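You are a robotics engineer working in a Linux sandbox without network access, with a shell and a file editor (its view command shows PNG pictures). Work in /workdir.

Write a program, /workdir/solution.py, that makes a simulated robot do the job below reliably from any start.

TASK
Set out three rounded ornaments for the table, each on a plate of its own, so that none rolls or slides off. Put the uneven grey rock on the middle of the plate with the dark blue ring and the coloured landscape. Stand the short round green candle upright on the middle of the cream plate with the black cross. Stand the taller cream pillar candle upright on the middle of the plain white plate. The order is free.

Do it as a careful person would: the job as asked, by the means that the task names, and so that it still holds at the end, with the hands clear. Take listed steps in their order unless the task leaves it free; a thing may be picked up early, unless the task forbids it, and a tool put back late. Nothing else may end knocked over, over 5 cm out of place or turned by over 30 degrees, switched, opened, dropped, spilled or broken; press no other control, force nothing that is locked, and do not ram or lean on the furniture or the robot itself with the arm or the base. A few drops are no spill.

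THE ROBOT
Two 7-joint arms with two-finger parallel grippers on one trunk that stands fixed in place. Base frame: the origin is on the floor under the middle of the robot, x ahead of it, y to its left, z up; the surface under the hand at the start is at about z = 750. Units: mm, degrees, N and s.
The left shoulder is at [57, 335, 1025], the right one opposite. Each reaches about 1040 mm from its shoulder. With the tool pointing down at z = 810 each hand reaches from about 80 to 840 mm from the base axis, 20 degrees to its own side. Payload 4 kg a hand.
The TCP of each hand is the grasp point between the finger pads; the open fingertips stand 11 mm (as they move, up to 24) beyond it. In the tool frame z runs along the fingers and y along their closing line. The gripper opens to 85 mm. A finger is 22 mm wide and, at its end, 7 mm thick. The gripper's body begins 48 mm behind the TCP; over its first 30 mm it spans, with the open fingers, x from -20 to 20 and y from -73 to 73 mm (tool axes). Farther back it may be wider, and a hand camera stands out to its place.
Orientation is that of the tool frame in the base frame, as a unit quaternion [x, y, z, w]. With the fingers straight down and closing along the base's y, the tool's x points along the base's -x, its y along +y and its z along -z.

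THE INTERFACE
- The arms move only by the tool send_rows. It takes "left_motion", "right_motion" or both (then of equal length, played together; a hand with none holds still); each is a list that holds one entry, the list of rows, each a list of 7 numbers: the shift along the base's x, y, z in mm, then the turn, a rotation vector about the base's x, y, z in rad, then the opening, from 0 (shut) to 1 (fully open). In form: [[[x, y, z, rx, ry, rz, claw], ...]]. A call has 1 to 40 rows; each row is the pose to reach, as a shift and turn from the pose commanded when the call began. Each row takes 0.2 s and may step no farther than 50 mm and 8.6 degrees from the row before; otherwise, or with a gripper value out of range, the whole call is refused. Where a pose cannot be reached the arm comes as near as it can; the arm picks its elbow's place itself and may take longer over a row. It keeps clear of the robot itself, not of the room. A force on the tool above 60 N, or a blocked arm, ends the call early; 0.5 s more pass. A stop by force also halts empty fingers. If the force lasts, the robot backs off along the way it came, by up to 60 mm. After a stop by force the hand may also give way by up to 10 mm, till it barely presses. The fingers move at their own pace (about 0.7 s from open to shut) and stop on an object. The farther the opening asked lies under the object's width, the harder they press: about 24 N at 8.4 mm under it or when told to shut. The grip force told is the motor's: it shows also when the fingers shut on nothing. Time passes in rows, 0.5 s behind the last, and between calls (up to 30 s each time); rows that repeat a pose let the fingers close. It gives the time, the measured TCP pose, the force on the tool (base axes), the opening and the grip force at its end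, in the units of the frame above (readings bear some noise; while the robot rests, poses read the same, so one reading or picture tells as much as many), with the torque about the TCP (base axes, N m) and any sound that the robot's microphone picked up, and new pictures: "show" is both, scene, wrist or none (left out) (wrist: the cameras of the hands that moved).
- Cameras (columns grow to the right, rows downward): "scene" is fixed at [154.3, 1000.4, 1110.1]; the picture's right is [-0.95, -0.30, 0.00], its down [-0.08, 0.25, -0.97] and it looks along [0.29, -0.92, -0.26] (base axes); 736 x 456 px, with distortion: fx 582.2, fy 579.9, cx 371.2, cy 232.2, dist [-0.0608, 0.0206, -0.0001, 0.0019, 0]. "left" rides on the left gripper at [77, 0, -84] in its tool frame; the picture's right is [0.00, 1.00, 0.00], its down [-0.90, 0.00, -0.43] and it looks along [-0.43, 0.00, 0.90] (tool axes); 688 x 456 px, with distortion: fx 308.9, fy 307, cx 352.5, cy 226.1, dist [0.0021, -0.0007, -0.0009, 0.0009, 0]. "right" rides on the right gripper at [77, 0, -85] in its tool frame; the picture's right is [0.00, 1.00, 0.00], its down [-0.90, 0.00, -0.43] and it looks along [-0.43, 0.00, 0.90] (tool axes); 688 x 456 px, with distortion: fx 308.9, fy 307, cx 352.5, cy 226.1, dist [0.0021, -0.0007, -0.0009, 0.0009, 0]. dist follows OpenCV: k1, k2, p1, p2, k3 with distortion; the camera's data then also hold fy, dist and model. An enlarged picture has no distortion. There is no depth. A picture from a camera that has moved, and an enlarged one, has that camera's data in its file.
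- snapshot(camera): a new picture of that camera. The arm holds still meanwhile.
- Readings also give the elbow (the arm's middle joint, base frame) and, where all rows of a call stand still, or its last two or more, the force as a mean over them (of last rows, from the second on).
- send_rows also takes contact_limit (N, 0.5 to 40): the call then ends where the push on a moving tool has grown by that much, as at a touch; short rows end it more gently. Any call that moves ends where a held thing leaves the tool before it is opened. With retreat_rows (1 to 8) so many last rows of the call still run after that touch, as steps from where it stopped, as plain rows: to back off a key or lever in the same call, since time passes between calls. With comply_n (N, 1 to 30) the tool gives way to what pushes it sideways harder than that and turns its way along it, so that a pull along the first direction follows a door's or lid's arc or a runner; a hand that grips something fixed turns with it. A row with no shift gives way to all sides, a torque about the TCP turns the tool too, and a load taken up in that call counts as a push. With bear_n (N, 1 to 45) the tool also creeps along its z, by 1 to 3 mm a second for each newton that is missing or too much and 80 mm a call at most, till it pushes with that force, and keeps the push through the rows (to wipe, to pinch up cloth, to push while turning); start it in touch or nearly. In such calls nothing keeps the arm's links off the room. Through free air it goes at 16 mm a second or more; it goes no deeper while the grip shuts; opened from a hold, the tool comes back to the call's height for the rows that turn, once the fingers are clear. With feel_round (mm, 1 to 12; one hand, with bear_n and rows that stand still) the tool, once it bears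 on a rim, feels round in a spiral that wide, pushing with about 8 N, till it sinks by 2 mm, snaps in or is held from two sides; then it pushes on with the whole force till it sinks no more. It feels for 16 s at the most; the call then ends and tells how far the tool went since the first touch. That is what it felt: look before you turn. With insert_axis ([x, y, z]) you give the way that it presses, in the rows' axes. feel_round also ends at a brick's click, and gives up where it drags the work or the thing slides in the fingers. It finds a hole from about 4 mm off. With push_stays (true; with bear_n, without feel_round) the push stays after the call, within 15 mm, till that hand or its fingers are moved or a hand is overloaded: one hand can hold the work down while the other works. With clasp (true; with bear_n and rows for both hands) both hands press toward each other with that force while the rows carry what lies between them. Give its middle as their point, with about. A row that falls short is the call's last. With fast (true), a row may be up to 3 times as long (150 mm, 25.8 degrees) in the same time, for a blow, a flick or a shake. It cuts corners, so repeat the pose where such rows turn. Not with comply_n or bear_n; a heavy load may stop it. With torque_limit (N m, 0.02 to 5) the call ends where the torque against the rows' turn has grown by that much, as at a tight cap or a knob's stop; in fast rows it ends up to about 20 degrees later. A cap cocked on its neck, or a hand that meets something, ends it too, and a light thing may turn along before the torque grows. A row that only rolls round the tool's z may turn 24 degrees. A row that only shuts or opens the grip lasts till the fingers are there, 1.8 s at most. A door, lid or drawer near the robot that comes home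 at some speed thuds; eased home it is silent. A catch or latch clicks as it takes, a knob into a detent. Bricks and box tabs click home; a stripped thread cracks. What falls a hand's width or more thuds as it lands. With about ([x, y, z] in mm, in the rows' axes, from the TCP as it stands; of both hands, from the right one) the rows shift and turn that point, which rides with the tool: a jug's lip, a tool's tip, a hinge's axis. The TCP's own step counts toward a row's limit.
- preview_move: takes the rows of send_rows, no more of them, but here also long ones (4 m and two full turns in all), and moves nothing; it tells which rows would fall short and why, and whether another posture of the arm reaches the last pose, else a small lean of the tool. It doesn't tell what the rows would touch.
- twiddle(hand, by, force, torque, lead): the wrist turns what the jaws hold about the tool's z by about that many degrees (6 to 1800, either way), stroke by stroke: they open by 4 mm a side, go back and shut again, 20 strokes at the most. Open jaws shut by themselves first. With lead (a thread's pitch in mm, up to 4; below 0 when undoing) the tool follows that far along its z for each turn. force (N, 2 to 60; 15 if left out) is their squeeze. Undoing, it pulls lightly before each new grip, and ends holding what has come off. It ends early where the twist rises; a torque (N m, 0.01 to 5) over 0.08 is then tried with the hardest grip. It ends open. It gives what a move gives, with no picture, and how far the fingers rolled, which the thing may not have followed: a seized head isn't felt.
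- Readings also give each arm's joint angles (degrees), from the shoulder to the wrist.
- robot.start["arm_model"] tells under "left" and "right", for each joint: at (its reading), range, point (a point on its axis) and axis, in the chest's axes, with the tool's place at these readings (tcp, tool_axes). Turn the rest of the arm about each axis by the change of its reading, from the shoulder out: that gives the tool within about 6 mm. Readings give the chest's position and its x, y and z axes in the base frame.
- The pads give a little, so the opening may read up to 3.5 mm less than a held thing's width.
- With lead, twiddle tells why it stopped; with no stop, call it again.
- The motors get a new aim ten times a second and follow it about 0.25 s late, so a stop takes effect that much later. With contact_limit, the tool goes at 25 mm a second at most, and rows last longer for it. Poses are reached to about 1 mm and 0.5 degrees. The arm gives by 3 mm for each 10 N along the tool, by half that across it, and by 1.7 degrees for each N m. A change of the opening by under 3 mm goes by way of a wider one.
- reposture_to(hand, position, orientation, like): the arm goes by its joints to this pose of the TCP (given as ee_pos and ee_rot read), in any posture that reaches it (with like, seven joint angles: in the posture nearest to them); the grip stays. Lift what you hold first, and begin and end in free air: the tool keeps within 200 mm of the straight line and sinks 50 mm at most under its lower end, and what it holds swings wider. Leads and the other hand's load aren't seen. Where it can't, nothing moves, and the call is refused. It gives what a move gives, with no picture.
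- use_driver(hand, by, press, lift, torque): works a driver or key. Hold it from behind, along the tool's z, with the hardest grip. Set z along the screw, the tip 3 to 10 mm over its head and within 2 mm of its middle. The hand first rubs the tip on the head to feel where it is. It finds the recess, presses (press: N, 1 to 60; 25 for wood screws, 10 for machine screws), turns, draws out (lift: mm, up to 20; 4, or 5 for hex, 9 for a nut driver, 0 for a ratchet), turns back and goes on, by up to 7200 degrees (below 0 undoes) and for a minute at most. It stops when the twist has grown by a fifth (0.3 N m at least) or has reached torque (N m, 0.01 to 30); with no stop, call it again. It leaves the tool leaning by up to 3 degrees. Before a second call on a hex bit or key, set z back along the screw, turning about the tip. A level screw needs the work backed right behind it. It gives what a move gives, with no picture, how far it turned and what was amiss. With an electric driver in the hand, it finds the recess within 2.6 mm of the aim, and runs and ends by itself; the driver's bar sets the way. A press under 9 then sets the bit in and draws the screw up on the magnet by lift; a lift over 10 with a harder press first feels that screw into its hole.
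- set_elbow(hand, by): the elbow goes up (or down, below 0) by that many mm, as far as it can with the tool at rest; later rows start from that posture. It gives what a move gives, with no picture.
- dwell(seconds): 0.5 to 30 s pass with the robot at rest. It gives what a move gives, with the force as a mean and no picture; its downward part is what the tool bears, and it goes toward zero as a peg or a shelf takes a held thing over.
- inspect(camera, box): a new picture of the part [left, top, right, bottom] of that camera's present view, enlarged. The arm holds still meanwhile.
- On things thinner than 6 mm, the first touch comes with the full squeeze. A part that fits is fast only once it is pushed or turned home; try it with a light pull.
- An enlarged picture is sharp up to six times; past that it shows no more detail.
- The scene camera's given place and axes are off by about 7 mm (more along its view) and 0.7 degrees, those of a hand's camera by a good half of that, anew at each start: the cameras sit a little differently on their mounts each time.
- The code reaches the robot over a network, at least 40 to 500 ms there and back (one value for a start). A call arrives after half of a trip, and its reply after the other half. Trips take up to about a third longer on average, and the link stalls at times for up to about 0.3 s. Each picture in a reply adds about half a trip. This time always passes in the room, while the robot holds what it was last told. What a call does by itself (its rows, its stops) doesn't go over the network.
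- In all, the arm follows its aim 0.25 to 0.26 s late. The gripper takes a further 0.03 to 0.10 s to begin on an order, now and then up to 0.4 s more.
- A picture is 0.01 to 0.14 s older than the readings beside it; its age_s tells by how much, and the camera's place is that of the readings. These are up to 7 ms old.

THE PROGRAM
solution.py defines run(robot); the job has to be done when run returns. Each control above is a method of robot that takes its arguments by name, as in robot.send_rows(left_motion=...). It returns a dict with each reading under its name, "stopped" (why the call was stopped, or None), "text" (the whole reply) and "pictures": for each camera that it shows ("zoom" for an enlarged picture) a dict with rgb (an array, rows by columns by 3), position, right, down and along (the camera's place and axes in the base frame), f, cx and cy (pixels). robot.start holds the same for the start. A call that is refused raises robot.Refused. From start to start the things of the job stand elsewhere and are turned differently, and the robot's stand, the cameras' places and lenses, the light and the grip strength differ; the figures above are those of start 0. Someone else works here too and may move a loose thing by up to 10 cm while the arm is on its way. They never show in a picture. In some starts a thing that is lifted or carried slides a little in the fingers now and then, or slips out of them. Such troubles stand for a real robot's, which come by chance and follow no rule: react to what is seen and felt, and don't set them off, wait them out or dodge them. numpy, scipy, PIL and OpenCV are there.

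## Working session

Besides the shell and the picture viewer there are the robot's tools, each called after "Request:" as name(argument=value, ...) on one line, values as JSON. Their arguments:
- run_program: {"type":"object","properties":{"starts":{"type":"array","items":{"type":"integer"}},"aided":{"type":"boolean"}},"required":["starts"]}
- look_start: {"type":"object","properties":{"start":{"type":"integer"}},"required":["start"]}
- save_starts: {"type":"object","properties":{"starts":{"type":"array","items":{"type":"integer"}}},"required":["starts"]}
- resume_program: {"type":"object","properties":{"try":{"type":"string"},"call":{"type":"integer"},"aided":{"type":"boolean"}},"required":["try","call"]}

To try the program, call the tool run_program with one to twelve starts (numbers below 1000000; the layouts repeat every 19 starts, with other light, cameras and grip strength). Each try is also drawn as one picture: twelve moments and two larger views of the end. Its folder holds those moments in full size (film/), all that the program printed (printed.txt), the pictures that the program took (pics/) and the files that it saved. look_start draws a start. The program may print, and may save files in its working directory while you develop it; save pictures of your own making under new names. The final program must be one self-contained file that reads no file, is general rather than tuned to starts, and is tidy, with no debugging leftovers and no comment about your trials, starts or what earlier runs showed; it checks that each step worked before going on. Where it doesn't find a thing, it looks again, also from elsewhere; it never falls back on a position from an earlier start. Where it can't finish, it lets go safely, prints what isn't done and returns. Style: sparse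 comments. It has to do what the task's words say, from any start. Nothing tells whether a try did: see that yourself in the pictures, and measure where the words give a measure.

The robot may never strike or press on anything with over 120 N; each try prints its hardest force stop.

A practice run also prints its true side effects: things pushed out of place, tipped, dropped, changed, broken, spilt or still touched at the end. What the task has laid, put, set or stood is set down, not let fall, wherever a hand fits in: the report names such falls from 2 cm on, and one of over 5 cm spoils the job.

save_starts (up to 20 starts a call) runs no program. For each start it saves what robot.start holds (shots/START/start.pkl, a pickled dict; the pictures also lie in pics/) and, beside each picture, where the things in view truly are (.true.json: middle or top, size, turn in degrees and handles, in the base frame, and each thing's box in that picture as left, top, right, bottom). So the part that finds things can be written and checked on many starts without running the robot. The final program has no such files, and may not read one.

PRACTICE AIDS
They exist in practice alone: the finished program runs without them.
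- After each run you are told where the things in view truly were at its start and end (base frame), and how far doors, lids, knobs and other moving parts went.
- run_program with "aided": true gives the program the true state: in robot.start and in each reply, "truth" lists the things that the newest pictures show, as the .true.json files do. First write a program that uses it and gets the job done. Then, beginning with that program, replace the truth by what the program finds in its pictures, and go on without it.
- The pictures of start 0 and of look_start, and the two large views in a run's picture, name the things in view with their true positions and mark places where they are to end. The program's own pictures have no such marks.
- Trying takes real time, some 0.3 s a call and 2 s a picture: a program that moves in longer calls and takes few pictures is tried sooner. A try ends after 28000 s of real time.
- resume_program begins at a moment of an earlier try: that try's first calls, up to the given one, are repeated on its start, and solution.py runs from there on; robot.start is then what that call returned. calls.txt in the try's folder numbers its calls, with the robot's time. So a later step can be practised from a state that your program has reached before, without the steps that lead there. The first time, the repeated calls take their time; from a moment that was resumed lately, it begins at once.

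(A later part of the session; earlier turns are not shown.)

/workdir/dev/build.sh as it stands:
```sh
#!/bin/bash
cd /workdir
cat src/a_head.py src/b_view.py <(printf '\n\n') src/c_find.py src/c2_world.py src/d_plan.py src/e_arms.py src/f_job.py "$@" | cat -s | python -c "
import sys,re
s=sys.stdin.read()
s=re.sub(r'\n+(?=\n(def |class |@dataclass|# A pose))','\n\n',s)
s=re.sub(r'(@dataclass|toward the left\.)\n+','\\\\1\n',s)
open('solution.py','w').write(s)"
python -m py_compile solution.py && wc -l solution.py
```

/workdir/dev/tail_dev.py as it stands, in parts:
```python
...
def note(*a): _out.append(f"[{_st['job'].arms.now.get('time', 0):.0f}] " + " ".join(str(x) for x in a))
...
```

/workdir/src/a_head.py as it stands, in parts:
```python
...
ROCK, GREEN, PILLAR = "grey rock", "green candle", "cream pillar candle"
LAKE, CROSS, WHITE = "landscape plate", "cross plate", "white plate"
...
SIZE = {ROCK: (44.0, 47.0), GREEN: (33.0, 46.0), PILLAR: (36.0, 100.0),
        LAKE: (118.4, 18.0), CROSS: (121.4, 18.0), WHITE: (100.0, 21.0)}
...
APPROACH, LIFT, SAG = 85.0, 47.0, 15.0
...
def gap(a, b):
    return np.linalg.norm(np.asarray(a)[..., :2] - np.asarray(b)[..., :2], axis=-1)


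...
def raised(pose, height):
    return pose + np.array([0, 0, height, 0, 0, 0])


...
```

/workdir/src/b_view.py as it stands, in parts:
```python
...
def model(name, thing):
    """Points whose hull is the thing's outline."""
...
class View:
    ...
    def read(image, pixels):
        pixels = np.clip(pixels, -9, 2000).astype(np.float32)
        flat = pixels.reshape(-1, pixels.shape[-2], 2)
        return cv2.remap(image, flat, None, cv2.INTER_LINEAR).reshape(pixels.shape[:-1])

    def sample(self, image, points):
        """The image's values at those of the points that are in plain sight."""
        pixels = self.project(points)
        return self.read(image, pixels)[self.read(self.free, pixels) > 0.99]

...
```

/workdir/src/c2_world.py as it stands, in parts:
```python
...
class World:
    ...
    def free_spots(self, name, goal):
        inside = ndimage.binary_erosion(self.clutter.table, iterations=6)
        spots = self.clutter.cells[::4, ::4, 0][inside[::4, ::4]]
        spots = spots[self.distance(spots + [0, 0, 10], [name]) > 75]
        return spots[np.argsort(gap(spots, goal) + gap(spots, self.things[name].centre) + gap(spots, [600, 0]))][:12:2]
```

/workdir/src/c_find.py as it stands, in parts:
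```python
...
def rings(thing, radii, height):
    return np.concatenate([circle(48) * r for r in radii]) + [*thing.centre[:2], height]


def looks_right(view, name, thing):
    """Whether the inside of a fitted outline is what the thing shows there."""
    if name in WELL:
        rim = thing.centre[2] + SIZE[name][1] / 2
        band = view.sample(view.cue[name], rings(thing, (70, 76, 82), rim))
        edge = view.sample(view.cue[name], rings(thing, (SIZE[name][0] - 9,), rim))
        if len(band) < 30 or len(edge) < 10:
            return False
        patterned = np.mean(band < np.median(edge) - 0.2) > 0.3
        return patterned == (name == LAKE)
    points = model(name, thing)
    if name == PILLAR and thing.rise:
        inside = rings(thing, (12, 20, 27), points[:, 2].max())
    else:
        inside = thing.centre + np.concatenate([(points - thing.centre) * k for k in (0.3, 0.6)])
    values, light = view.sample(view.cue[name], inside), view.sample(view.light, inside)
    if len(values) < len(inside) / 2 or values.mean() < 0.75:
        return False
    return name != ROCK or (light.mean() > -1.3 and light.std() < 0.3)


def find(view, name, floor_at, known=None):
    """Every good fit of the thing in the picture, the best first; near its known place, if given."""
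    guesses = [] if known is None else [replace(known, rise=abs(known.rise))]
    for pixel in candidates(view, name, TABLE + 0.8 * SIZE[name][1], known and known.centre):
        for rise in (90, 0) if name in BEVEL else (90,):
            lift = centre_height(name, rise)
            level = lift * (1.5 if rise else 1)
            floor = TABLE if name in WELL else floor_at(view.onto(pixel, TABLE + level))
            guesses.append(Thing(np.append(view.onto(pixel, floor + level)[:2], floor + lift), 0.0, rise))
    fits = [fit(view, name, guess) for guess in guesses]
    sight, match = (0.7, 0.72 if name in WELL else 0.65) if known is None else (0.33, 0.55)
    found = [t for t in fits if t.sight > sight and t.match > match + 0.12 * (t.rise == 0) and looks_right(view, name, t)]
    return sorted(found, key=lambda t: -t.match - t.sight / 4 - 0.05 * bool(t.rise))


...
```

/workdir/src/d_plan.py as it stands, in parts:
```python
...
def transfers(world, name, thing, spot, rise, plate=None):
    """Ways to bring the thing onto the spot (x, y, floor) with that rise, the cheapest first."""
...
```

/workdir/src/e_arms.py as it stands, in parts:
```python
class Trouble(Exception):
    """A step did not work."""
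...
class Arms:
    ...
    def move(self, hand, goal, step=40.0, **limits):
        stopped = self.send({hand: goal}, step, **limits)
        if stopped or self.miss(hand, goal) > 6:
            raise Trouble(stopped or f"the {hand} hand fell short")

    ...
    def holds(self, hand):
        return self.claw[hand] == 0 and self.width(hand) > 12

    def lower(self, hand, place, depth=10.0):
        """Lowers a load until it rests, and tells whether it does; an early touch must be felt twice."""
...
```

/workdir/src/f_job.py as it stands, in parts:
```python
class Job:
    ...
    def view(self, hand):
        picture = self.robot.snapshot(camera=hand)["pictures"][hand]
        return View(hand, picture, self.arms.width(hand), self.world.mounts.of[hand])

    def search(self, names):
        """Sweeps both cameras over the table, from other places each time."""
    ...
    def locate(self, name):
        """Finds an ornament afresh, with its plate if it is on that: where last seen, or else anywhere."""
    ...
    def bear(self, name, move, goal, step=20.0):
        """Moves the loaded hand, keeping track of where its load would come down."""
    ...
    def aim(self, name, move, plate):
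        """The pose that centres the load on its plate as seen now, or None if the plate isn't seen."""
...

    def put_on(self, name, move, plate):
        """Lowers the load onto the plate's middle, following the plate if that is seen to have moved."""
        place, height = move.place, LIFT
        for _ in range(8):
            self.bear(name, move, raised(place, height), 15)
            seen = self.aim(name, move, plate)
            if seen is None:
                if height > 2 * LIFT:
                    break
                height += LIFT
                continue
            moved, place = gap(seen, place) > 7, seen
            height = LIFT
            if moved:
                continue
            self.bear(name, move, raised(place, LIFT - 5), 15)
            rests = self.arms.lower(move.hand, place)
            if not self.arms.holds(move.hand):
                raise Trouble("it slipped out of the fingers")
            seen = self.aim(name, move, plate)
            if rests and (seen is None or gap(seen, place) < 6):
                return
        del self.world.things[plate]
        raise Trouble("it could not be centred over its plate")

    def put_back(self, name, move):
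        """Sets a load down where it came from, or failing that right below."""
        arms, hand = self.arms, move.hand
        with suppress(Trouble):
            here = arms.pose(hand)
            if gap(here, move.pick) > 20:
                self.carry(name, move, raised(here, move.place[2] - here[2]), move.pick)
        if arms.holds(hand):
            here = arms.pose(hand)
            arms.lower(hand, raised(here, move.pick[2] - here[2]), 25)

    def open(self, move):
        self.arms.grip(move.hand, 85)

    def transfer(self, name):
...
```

```bash
cd /workdir && cat > dev/sub.py <<'E'
def sub(p,*pairs):
    s=open(p).read()
    for a,b in pairs:
        assert a in s,(p,a)
        s=s.replace(a,b)
    open(p,'w').write(s)
def between(p,a,b,new):
    s=open(p).read();i=s.index(a);j=s.index(b,i) if b else len(s)
    open(p,'w').write(s[:i]+new+s[j:])
E
python - <<'E'
import sys;sys.path.insert(0,'dev')
from sub import *
between('src/c_find.py','        rim = thing.centre[2]','    points = model(name, thing)\n    if name == PILLAR','''        band = view.sample(view.light, rings(thing, (70, 76, 82), thing.centre[2] + SIZE[name][1] / 2))
        return len(band) > 30 and (np.median(np.abs(np.diff(band))) > 0.06) == (name == LAKE)
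''')
sub('src/c_find.py',('else (0.33, 0.55)','else (0.25, 0.55)'))
between('src/f_job.py','    def put_on','    def put_back','''    def put_on(self, name, move, plate):
        """Lowers the load onto the plate's middle, following the plate if that is seen to have moved."""
        place, height, touched = move.place, LIFT, None
        for _ in range(8):
            self.bear(name, move, raised(place, height), 15)
            seen = self.aim(name, move, plate)
            if seen is None and height > 2 * LIFT:
                break
            height = LIFT if seen is not None else height + LIFT
            if seen is None or gap(seen, place) > 7:
                place = place if seen is None else seen
                continue
            place = seen
            self.bear(name, move, raised(place, LIFT - 3), 15)
            if self.arms.lower(move.hand, place):
                # If the plate is out of view from this low, only its earlier look can confirm it.
                seen = self.aim(name, move, plate)
                seen, touched = touched if seen is None else seen, place
                if seen is not None and gap(seen, place) < 6:
                    return
            elif not self.arms.holds(move.hand):
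                raise Trouble("it slipped out of the fingers")
        del self.world.things[plate]
        raise Trouble("it could not be centred over its plate")

''')
E
cat > dev/topple.py <<'E'


def prelude(job):
    job.search(list(SIZE))
    w = job.world
    for name in (PILLAR, GREEN):
        job.locate(name)
        global plan
        keep = plan
        def lay(world, n):
            opts = [t for spot in world.free_spots(n, world.things[n].centre) for t in transfers(world, n, world.things[n], spot, 0)[:40]]
            opts.sort(key=lambda t: t.cost)
            note("lay", opts[0].cost, opts[0].pick.round(), opts[0].place.round())
            return opts[0], None
        plan = lay
        try:
            job.transfer(name)
        except Trouble as t:
            note("prelude trouble", t)
        plan = keep
    note("PRELUDE END")
    job.world = World()
E
dev/build.sh dev/tail_dev.py dev/topple.py
```

```text
1056 solution.py
```

Request:
run_program(starts=[33,20], aided=true)

```text
start 33: the program ran to its end; ended at 1155 s after 576 calls; force stops 0; side effects: candle tipped; green candle tipped; picture: runs/009_start33/film.png
truly, at the start (base frame, mm): grey rock middle [698.0, -207.0, 773.0], turned -9.0 degrees; painted lake plate middle [323.0, -377.0, 759.0], turned 48.0 degrees; green candle middle [523.0, -49.0, 776.0], turned -61.0 degrees; painted cross plate middle [755.0, 68.0, 759.0], turned -91.0 degrees; cream pillar candle middle [344.0, 253.0, 804.0], turned 99.0 degrees; side plate middle [304.0, 35.0, 760.0], turned 114.0 degrees; mug middle [600.0, 350.0, 797.0], turned -160.0 degrees; mug middle [750.0, 330.0, 797.0], turned 150.0 degrees; gas knob middle [649.0, -528.0, 789.0], turned to 0.0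 degrees (shut 0.0, open 120.0); teaspoon middle [540.0, 480.0, 757.0], turned -10.0 degrees; butane burner middle [643.0, -565.0, 792.0], turned 171.0 degrees; igniter button middle [638.0, -597.0, 795.0], slid to -0.0 (shut 0.0, open 4.0); bamboo stirring paddle middle [527.0, -646.0, 772.0], turned 142.0 degrees
truly, at the end (base frame, mm): grey rock middle [325.0, -376.0, 791.0], turned 5.0 degrees; painted lake plate middle [323.0, -377.0, 759.0], turned 48.0 degrees; green candle middle [623.0, -85.0, 784.0], turned -50.0 degrees; painted cross plate middle [755.0, 68.0, 759.0], turned -91.0 degrees; cream pillar candle middle [456.0, 199.0, 786.0], turned 117.0 degrees; side plate middle [304.0, 35.0, 760.0], turned 114.0 degrees; mug middle [600.0, 350.0, 797.0], turned -160.0 degrees; mug middle [750.0, 330.0, 797.0], turned 150.0 degrees; paper towel middle [471.0, -633.0, 753.0], its own corners [[588.0, -604.0, 752.0], [392.0, -555.0, 760.0], [361.0, -665.0, 751.0], [564.0, -715.0, 751.0]], 93% lying open; bamboo stirring paddle middle [527.0, -646.0, 772.0], turned 142.0 degrees; black chamber stand middle [488.0, -664.0, 786.0], turned -180.0 degrees; gas knob middle [649.0, -528.0, 789.0], turned to 0.0 degrees (shut 0.0, open 120.0); teaspoon middle [540.0, 480.0, 757.0], turned -10.0 degrees; igniter button middle [638.0, -597.0, 795.0], slid to -0.0 (shut 0.0, open 4.0); black coffee scoop middle [420.0, -730.0, 756.0], turned 142.0 degrees; butane burner middle [643.0, -565.0, 792.0], turned 171.0 degrees
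truly, parts that move: gas knob turns from 0 (shut) to 120 (open) degrees: 0 at the start, 0 to 0 on the way, 0 at the end; igniter button slides from 0 (shut) to 4 (open) mm: -0 at the start, -0 to -0 on the way, -0 at the end
The green candle: the left hand fell short.
The green candle: the left hand fell short.
The green candle: the left hand fell short.
The green candle: the left hand fell short.
The green candle: the left hand fell short.
The green candle: the left hand fell short.
The green candle: the left hand fell short.
The green candle: it could not be centred over its plate.
Not done, the grey rock: it was not found.
Not done, the green candle: it was not found.
Not done, the cream pillar candle: it was not found.

start 20: the program ran to its end; ended at 4049 s after 1916 calls; force stops 0; side effects: candle tipped; green candle was dropped, not set down; green candle was let fall 10 cm into its place; picture: runs/009_start20/film.png
truly, at the start (base frame, mm): grey rock middle [833.0, -402.0, 773.0], turned -121.0 degrees; painted lake plate middle [396.0, -190.0, 759.0], turned 3.0 degrees; green candle middle [729.0, 200.0, 776.0], turned 106.0 degrees; painted cross plate middle [717.0, -175.0, 759.0], turned 4.0 degrees; cream pillar candle middle [300.0, 498.0, 804.0], turned -168.0 degrees; side plate middle [402.0, 82.0, 760.0], turned -89.0 degrees; smoked plastic grounds cup middle [359.0, -671.0, 778.0], turned 172.0 degrees; mug middle [650.0, 400.0, 797.0], turned -160.0 degrees; black coffee scoop middle [470.0, -680.0, 756.0], turned 142.0 degrees; black chamber stand middle [538.0, -614.0, 786.0], turned -180.0 degrees; paper towel middle [521.0, -583.0, 753.0], its own corners [[638.0, -554.0, 752.0], [442.0, -505.0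, 760.0], [411.0, -615.0, 751.0], [614.0, -665.0, 751.0]], 93% lying open; bamboo stirring paddle middle [577.0, -596.0, 772.0], turned 142.0 degrees; mug middle [800.0, 380.0, 797.0], turned 150.0 degrees; teaspoon middle [590.0, 530.0, 757.0], turned -10.0 degrees
truly, at the end (base frame, mm): grey rock middle [833.0, -402.0, 773.0], turned -121.0 degrees; painted lake plate middle [396.0, -190.0, 759.0], turned 3.0 degrees; green candle middle [716.0, -176.0, 794.0], turned 19.0 degrees; painted cross plate middle [717.0, -175.0, 759.0], turned 4.0 degrees; cream pillar candle middle [424.0, 398.0, 786.0], turned -18.0 degrees; side plate middle [402.0, 82.0, 760.0], turned -89.0 degrees; paper towel middle [521.0, -583.0, 753.0], its own corners [[638.0, -554.0, 752.0], [442.0, -505.0, 760.0], [411.0, -615.0, 751.0], [614.0, -665.0, 751.0]], 93% lying open; smoked plastic grounds cup middle [359.0, -671.0, 778.0], turned 172.0 degrees; black chamber stand middle [538.0, -614.0, 786.0], turned -180.0 degrees; bamboo stirring paddle middle [577.0, -596.0, 772.0], turned 142.0 degrees; black coffee scoop middle [470.0, -680.0, 756.0], turned 142.0 degrees; mug middle [650.0, 400.0, 797.0], turned -160.0 degrees; teaspoon middle [590.0, 530.0, 757.0], turned -10.0 degrees; gas knob middle [699.0, -478.0, 789.0], turned to 0.0 degrees (shut 0.0, open 120.0); butane burner middle [693.0, -515.0, 792.0], turned 171.0 degrees
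truly, parts that move: igniter button slides from 0 (shut) to 4 (open) mm: -0 at the start, -0 to -0 on the way, -0 at the end; gas knob turns from 0 (shut) to 120 (open) degrees: 0 at the start, 0 to 0 on the way, 0 at the end
the hand.
The grey rock: the right hand fell short.
The grey rock: the right hand fell short.
The grey rock: the right hand fell short.
The grey rock: the right hand fell short.
The grey rock: the right hand fell short.
The grey rock: the right hand fell short.
The grey rock: the right hand fell short.
The grey rock: the right hand fell short.
The green candle: it could not be centred over its plate.
The green candle: it could not be centred over its plate.
The green candle: it could not be centred over its plate.
The green candle: it could not be centred over its plate.
The green candle: it could not be centred over its plate.
The green candle: it could not be centred over its plate.
The green candle: it could not be centred over its plate.
The green candle: it could not be centred over its plate.
The cream pillar candle: it was not seen under the hand.
The cream pillar candle: it was not seen under the hand.
The cream pillar candle: it was not seen under the hand.
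The cream pillar candle: it was not seen under the hand.
The cream pillar candle: it was not seen under the hand.
The cream pillar candle: it was not seen under the hand.
The cream pillar candle: it was not seen under the hand.
The cream pillar candle: it was not seen under the hand.
The grey rock: the right hand fell short.
The grey rock: the right hand fell short.
The grey rock: the right hand fell short.
The grey rock: the right hand fell short.
The grey rock: the right hand fell short.
The grey rock: the right hand fell short.
The grey rock: the right hand fell short.
The grey rock: the right hand fell short.
The green candle: it could not be centred over its plate.
The green candle: it could not be centred over its plate.
The green candle: it could not be centred over its plate.
The green candle: it could not be centred over its plate.
The green candle: it could not be centred over its plate.
The cream pillar candle: it was not seen under the hand.
The cream pillar candle: it was not seen under the hand.
The cream pillar candle: it was not seen under the hand.
The cream pillar candle: it was not seen under the hand.
The cream pillar candle: it was not seen under the hand.
The cream pillar candle: it was not seen under the hand.
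The cream pillar candle: it was not seen under the hand.
The cream pillar candle: it was not seen under the hand.
Not done, the grey rock: it does not stand on the middle of its plate.
Not done, the cream pillar candle: it does not stand on the middle of its plate.
```

```bash
cd /workdir && for s in 33 20; do echo == $s; grep -v "landscape\|grey\|route\|grip .* 85\|search.*plate" runs/009_start$s/notes.txt | sed 's/cream pillar candle/pillar/;s/green candle/green/' | cut -c1-150 | head -48; done
```

```text
== 33
[16] search green [522.1 -49.1 773. ] yaw 0 rise 90 m 1.00 s 1.00 ERR 0.9 true yaw -61.0 tilt 0 views 4
[16] search pillar [345.  252.9 800. ] yaw 0 rise 90 m 1.00 s 1.00 ERR 1.0 true yaw 99.0 tilt 0 views 2
[28] see 8 pillar [343.7 252.8 800. ] yaw 0 rise 90 m 1.00 s 1.00 ERR 0.4 true yaw 99.0 tilt 0
[28] lay 37.83149601360937 [344. 253. 828. -15. -30.   0.] [435. 187. 786.  27.  60.   0.]
[33] see 9 pillar [343.2 253.1 800. ] yaw 0 rise 90 m 0.82 s 1.00 ERR 0.8 true yaw 99.0 tilt 0
[40] grip left 0 71.6
[56] lower True [ 0.1  0.7 -0.2 -0.  -0.1 -0.2] 71.6
[68] see 11 green [523.1 -48.9 773. ] yaw 0 rise 90 m 1.00 s 1.00 ERR 0.1 true yaw -61.0 tilt 0
[68] lay 35.88304686043222 [523. -49. 777.  31. -20.   0.] [617. -83. 783.  39.  70.   0.]
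[74] see 12 green [523.1 -48.7 773. ] yaw 0 rise 90 m 0.80 s 1.00 ERR 0.3 true yaw -61.0 tilt 0
[81] grip right 0 68.3
[94] lower True [ 0.7  0.1  1.7 -0.2  0.1  0.3] 68.3
[98] PRELUDE END
[116] search green [620.7 -83.7 783. ] yaw 40 rise 0 m 1.00 s 1.00 ERR 0.8 true yaw -51.0 tilt 90 views 0
[116] search pillar [466.6 201.5 786. ] yaw 27 rise 0 m 1.00 s 1.00 ERR 10.8 true yaw 117.0 tilt 90 views 0
[138] grip right 0 39.0
[153] lower True [ 0.3 -0.8  0.2 -0.  -0.4  0.1] 38.7
[164] see 28 green [620.4 -82.9 783. ] yaw 40 rise 0 m 0.76 s 1.00 ERR 1.2 true yaw -51.0 tilt 90
[166] see 29 green [621.3 -80.3 773. ] yaw 0 rise -90 m 0.97 s 0.60 ERR 3.9 true yaw -51.0 tilt 90
[166] plan green None right 44 [621. -80. 777.  84. -20.   0.] [538. -44. 783.  61.  70.   0.] 8.7s
[181] see 30 green [621.6 -84.6 783. ] yaw 223 rise 0 m 0.99 s 1.00 ERR 1.7 true yaw -51.0 tilt 90
[181] plan green cross plate left 50 [ 621.  -85.  783. -137.  -30.    0.] [761.  61. 792. -21.  60.   0.] 0.1s
[202] see 31 green [620.1 -78.1 783. ] yaw 220 rise 0 m 0.99 s 1.00 ERR 5.9 true yaw -51.0 tilt 90
[218] PRINT The green: the left hand fell short.
[235] see 32 green [620.5 -82.8 783. ] yaw 220 rise 0 m 0.76 s 1.00 ERR 1.3 true yaw -51.0 tilt 90
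[237] see 33 green [622.2 -79.5 773. ] yaw 0 rise -90 m 0.97 s 0.61 ERR 5.0 true yaw -51.0 tilt 90
[237] plan green None right 45 [622. -80. 777.  84. -20.   0.] [538. -44. 783.  61.  70.   0.] 8.3s
[252] see 34 green [621.1 -84.8 783. ] yaw 223 rise 0 m 0.98 s 1.00 ERR 1.4 true yaw -51.0 tilt 90
[252] plan green cross plate left 56 [ 620.  -85.  783. -137.  -30.    0.] [761.  61. 792. -21.  60.   0.] 0.1s
[282] see 35 green [620.  -78.3 783. ] yaw 220 rise 0 m 0.98 s 1.00 ERR 5.7 true yaw -51.0 tilt 90
[298] PRINT The green: the left hand fell short.
[315] see 36 green [620.8 -82.7 783. ] yaw 220 rise 0 m 0.76 s 1.00 ERR 1.5 true yaw -51.0 tilt 90
[318] see 37 green [617.6 -83.8 783. ] yaw 220 rise 0 m 1.00 s 0.62 ERR 2.4 true yaw -51.0 tilt 90
[318] plan green cross plate left 62 [ 617.  -84.  783. -140.  -30.    0.] [761.  61. 792. -21.  60.   0.] 0.2s
[344] see 38 green [620.4 -77.7 783. ] yaw 220 rise 0 m 0.98 s 1.00 ERR 6.3 true yaw -51.0 tilt 90
[360] PRINT The green: the left hand fell short.
[376] see 39 green [620.4 -83.  783. ] yaw 220 rise 0 m 0.76 s 1.00 ERR 1.1 true yaw -51.0 tilt 90
[379] see 40 green [622.4 -79.6 773. ] yaw 0 rise -90 m 0.96 s 0.60 ERR 5.0 true yaw -51.0 tilt 90
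[379] plan green None right 45 [622. -80. 777.  84. -20.   0.] [538. -44. 783.  61.  70.   0.] 7.6s
[392] see 41 green [621.4 -84.8 783. ] yaw 223 rise 0 m 1.00 s 1.00 ERR 1.6 true yaw -51.0 tilt 90
[392] plan green cross plate left 65 [ 621.  -85.  783. -137.  -15.    0.] [761.  61. 792.   9.  75.   0.] 0.1s
[423] see 42 green [618.9 -79.2 783. ] yaw 220 rise 0 m 0.99 s 1.00 ERR 4.9 true yaw -51.0 tilt 90
[441] PRINT The green: the left hand fell short.
[458] see 43 green [620.4 -82.8 783. ] yaw 220 rise 0 m 0.76 s 1.00 ERR 1.3 true yaw -51.0 tilt 90
[460] see 44 green [622.  -80.1 773. ] yaw 0 rise -90 m 0.98 s 0.58 ERR 4.4 true yaw -51.0 tilt 90
[460] plan green None right 45 [622. -80. 777.  84. -20.   0.] [538. -44. 783.  61.  70.   0.] 7.6s
[474] see 45 green [621.1 -84.7 783. ] yaw 223 rise 0 m 0.99 s 1.00 ERR 1.3 true yaw -51.0 tilt 90
[474] plan green cross plate left 66 [ 620.  -85.  783. -137.  -45.    0.] [761.  61. 792. -36.  45.   0.] 0.1s
== 20
[22] search green [729.3 200.9 773. ] yaw 0 rise 90 m 1.00 s 1.00 ERR 1.0 true yaw 106.0 tilt 0 views 3
[22] search pillar [299.6 497.2 800. ] yaw 0 rise 90 m 0.72 s 1.00 ERR 0.9 true yaw -168.0 tilt 0 views 1
[35] see 8 pillar [299.  497.8 800. ] yaw 0 rise 90 m 1.00 s 1.00 ERR 1.0 true yaw -168.0 tilt 0
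[35] lay 53.22472149027454 [299. 498. 828. -25. -30.   0.] [411. 374. 786.  71.  60.   0.]
[42] see 9 pillar [299.  498.6 800. ] yaw 0 rise 90 m 0.77 s 1.00 ERR 1.2 true yaw -168.0 tilt 0
[49] grip left 0 71.9
[67] lower True [-0.3 -0.5 -0.7  0.1  0.4 -0.2] 71.9
[77] see 11 green [729.  200.8 773. ] yaw 0 rise 90 m 1.00 s 1.00 ERR 0.8 true yaw 106.0 tilt 0
[77] lay 45.2978281131998 [ 729.  201.  777. -101.  -20.    0.] [696. 121. 783. -18.  70.   0.]
[87] see 12 green [729.4 200.4 773. ] yaw 0 rise 90 m 1.00 s 1.00 ERR 0.6 true yaw 106.0 tilt 0
[94] grip left 0 67.2
[111] lower True [ 0.6  0.4  0.6  0.2  0.2 -0. ] 67.2
[114] PRELUDE END
[138] search green [698.9 120.8 783. ] yaw 163 rise 0 m 1.00 s 1.00 ERR 0.2 true yaw -108.0 tilt 90 views 0
[138] search pillar [419.3 400.8 786. ] yaw 70 rise 0 m 0.87 s 1.00 ERR 4.4 true yaw -19.0 tilt 90 views 0
[209] see 31 green [700.5 119.6 783. ] yaw 162 rise 0 m 0.76 s 1.00 ERR 2.1 true yaw -108.0 tilt 90
[211] see 32 green [696.2 121.1 783. ] yaw 160 rise 0 m 0.99 s 0.49 ERR 2.8 true yaw -108.0 tilt 90
[211] plan green cross plate right 66 [695. 121. 783. 160. -35.   0.] [ 717. -174.  792.   13.   55.    0.] 0.1s
[224] see 33 green [702.7 117.7 783. ] yaw 153 rise 0 m 0.92 s 1.00 ERR 5.0 true yaw -108.0 tilt 90
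[224] plan green cross plate right 69 [702. 118. 783. 153. -40.   0.] [ 717. -174.  792.   13.   50.    0.] 0.1s
[226] see 34 green [703.1 116.2 783. ] yaw 147 rise 0 m 0.90 s 1.00 ERR 6.4 true yaw -108.0 tilt 90
[233] grip right 0 69.8
[248] see 36 cross plate MISSED {'name': 'painted cross plate', 'centre': [717.0, -175.0, 759.0], 'size': [253.0, 230.0, 18.0], 'yaw': 4.0, 'tilt': 0,
[250] see 37 cross plate MISSED {'name': 'painted cross plate', 'centre': [717.0, -175.0, 759.0], 'size': [253.0, 230.0, 18.0], 'yaw': 4.0, 'tilt': 0,
[252] see 38 cross plate MISSED {'name': 'painted cross plate', 'centre': [717.0, -175.0, 759.0], 'size': [253.0, 230.0, 18.0], 'yaw': 4.0, 'tilt': 0,
[271] lower True [ 0.7  0.5  0.9 -0.1  0.1  0.4] 69.8
[275] PRINT The green: it could not be centred over its plate.
[302] search green [697.  119.4 783. ] yaw 158 rise 0 m 1.00 s 1.00 ERR 0.4 true yaw -111.0 tilt 90 views 0
[310] see 47 green [698.2 118.7 783. ] yaw 158 rise 0 m 0.77 s 1.00 ERR 1.2 true yaw -111.0 tilt 90
[312] see 48 green MISSED {'name': 'green candle', 'centre': [697.0, 119.0, 784.0], 'size': [68.0, 68.0, 52.0], 'yaw': -111.0, 'tilt': 90, 'foot_top_z
[319] see 49 green [698.7 117.7 783. ] yaw 160 rise 0 m 0.95 s 1.00 ERR 2.2 true yaw -111.0 tilt 90
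[319] plan green cross plate right 72 [698. 118. 783. 160. -35.   0.] [ 719. -175.  792.   13.   55.    0.] 0.1s
[325] PRINT The green: the right hand fell short.
[333] see 50 green [698.1 118.4 783. ] yaw 158 rise 0 m 0.77 s 1.00 ERR 1.3 true yaw -111.0 tilt 90
[335] see 51 green [694.3 119.3 783. ] yaw 157 rise 0 m 0.98 s 0.49 ERR 2.7 true yaw -111.0 tilt 90
[335] plan green cross plate right 70 [693. 120. 783. 157. -35.   0.] [ 719. -175.  792.   13.   55.    0.] 0.1s
[347] see 52 green [701.1 116.4 783. ] yaw 155 rise 0 m 0.97 s 1.00 ERR 4.8 true yaw -111.0 tilt 90
[347] plan green cross plate right 72 [700. 117. 783. 155. -40.   0.] [ 719. -175.  792.   13.   50.    0.] 0.1s
[349] see 53 green [701.1 116.  783. ] yaw 148 rise 0 m 0.94 s 1.00 ERR 5.1 true yaw -111.0 tilt 90
[356] grip right 0 67.5
[372] see 55 cross plate MISSED {'name': 'painted cross plate', 'centre': [717.0, -175.0, 759.0], 'size': [253.0, 230.0, 18.0], 'yaw': 4.0, 'tilt': 0,
[374] see 56 cross plate MISSED {'name': 'painted cross plate', 'centre': [717.0, -175.0, 759.0], 'size': [253.0, 230.0, 18.0], 'yaw': 4.0, 'tilt': 0,
[376] see 57 cross plate MISSED {'name': 'painted cross plate', 'centre': [717.0, -175.0, 759.0], 'size': [253.0, 230.0, 18.0], 'yaw': 4.0, 'tilt': 0,
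[396] lower True [0.5 1.  0.  0.  0.  0. ] 67.5
[399] PRINT The green: it could not be centred over its plate.
[425] search green [696.1 117.2 783. ] yaw 155 rise 0 m 1.00 s 1.00 ERR 0.2 true yaw -114.0 tilt 90 views 0
[433] see 66 green [696.9 116.  783. ] yaw 155 rise 0 m 0.77 s 1.00 ERR 1.3 true yaw -114.0 tilt 90
[435] see 67 green [693.  117.6 783. ] yaw 155 rise 0 m 0.99 s 0.47 ERR 3.1 true yaw -114.0 tilt 90
```

```bash
cd /workdir; ls; ls dev src runs; wc -l src/*; cat dev/build.sh
```

```text
__pycache__
dev
pics
runs
shots
solution.py
src
start0
view
dev:
build.sh
colours.py
cov.py
data.py
dims.py
dims2.py
evalfind.py
exp1.py
feat.pkl
feat.py
kin.py
lg.py
lib0.py
only_survey.py
pat.py
plantest.py
rep.py
replay.py
res.pkl
rock3.py
rockon.py
rockon2.py
rp2.py
sheet.py
showbad.py
side.py
sub.py
summ.py
tail_dev.py
tail_log.py
topple.py
truemounts.pkl
truthworld.py

runs:
002_start0
003_start0
004_start0
004_start10
004_start16
004_start6
005_start1
005_start12
005_start13
005_start15
005_start18
005_start2
005_start27
005_start4
005_start5
005_start7
006_start19
006_start22
006_start25
007_start19
008_start0
008_start19
008_start27
008_start28
008_start30
008_start33
009_start20
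009_start33

src:
a_head.py
b_view.py
c2_world.py
c_find.py
d_plan.py
e_arms.py
f_job.py
  110 src/a_head.py
  115 src/b_view.py
  149 src/c2_world.py
  125 src/c_find.py
  147 src/d_plan.py
  109 src/e_arms.py
  210 src/f_job.py
  965 total
#!/bin/bash
cd /workdir
cat src/a_head.py src/b_view.py <(printf '\n\n') src/c_find.py src/c2_world.py src/d_plan.py src/e_arms.py src/f_job.py "$@" | cat -s | python -c "
import sys,re
s=sys.stdin.read()
s=re.sub(r'\n+(?=\n(def |class |@dataclass|# A pose))','\n\n',s)
s=re.sub(r'(@dataclass|toward the left\.)\n+','\\\\1\n',s)
open('solution.py','w').write(s)"
python -m py_compile solution.py && wc -l solution.py
```

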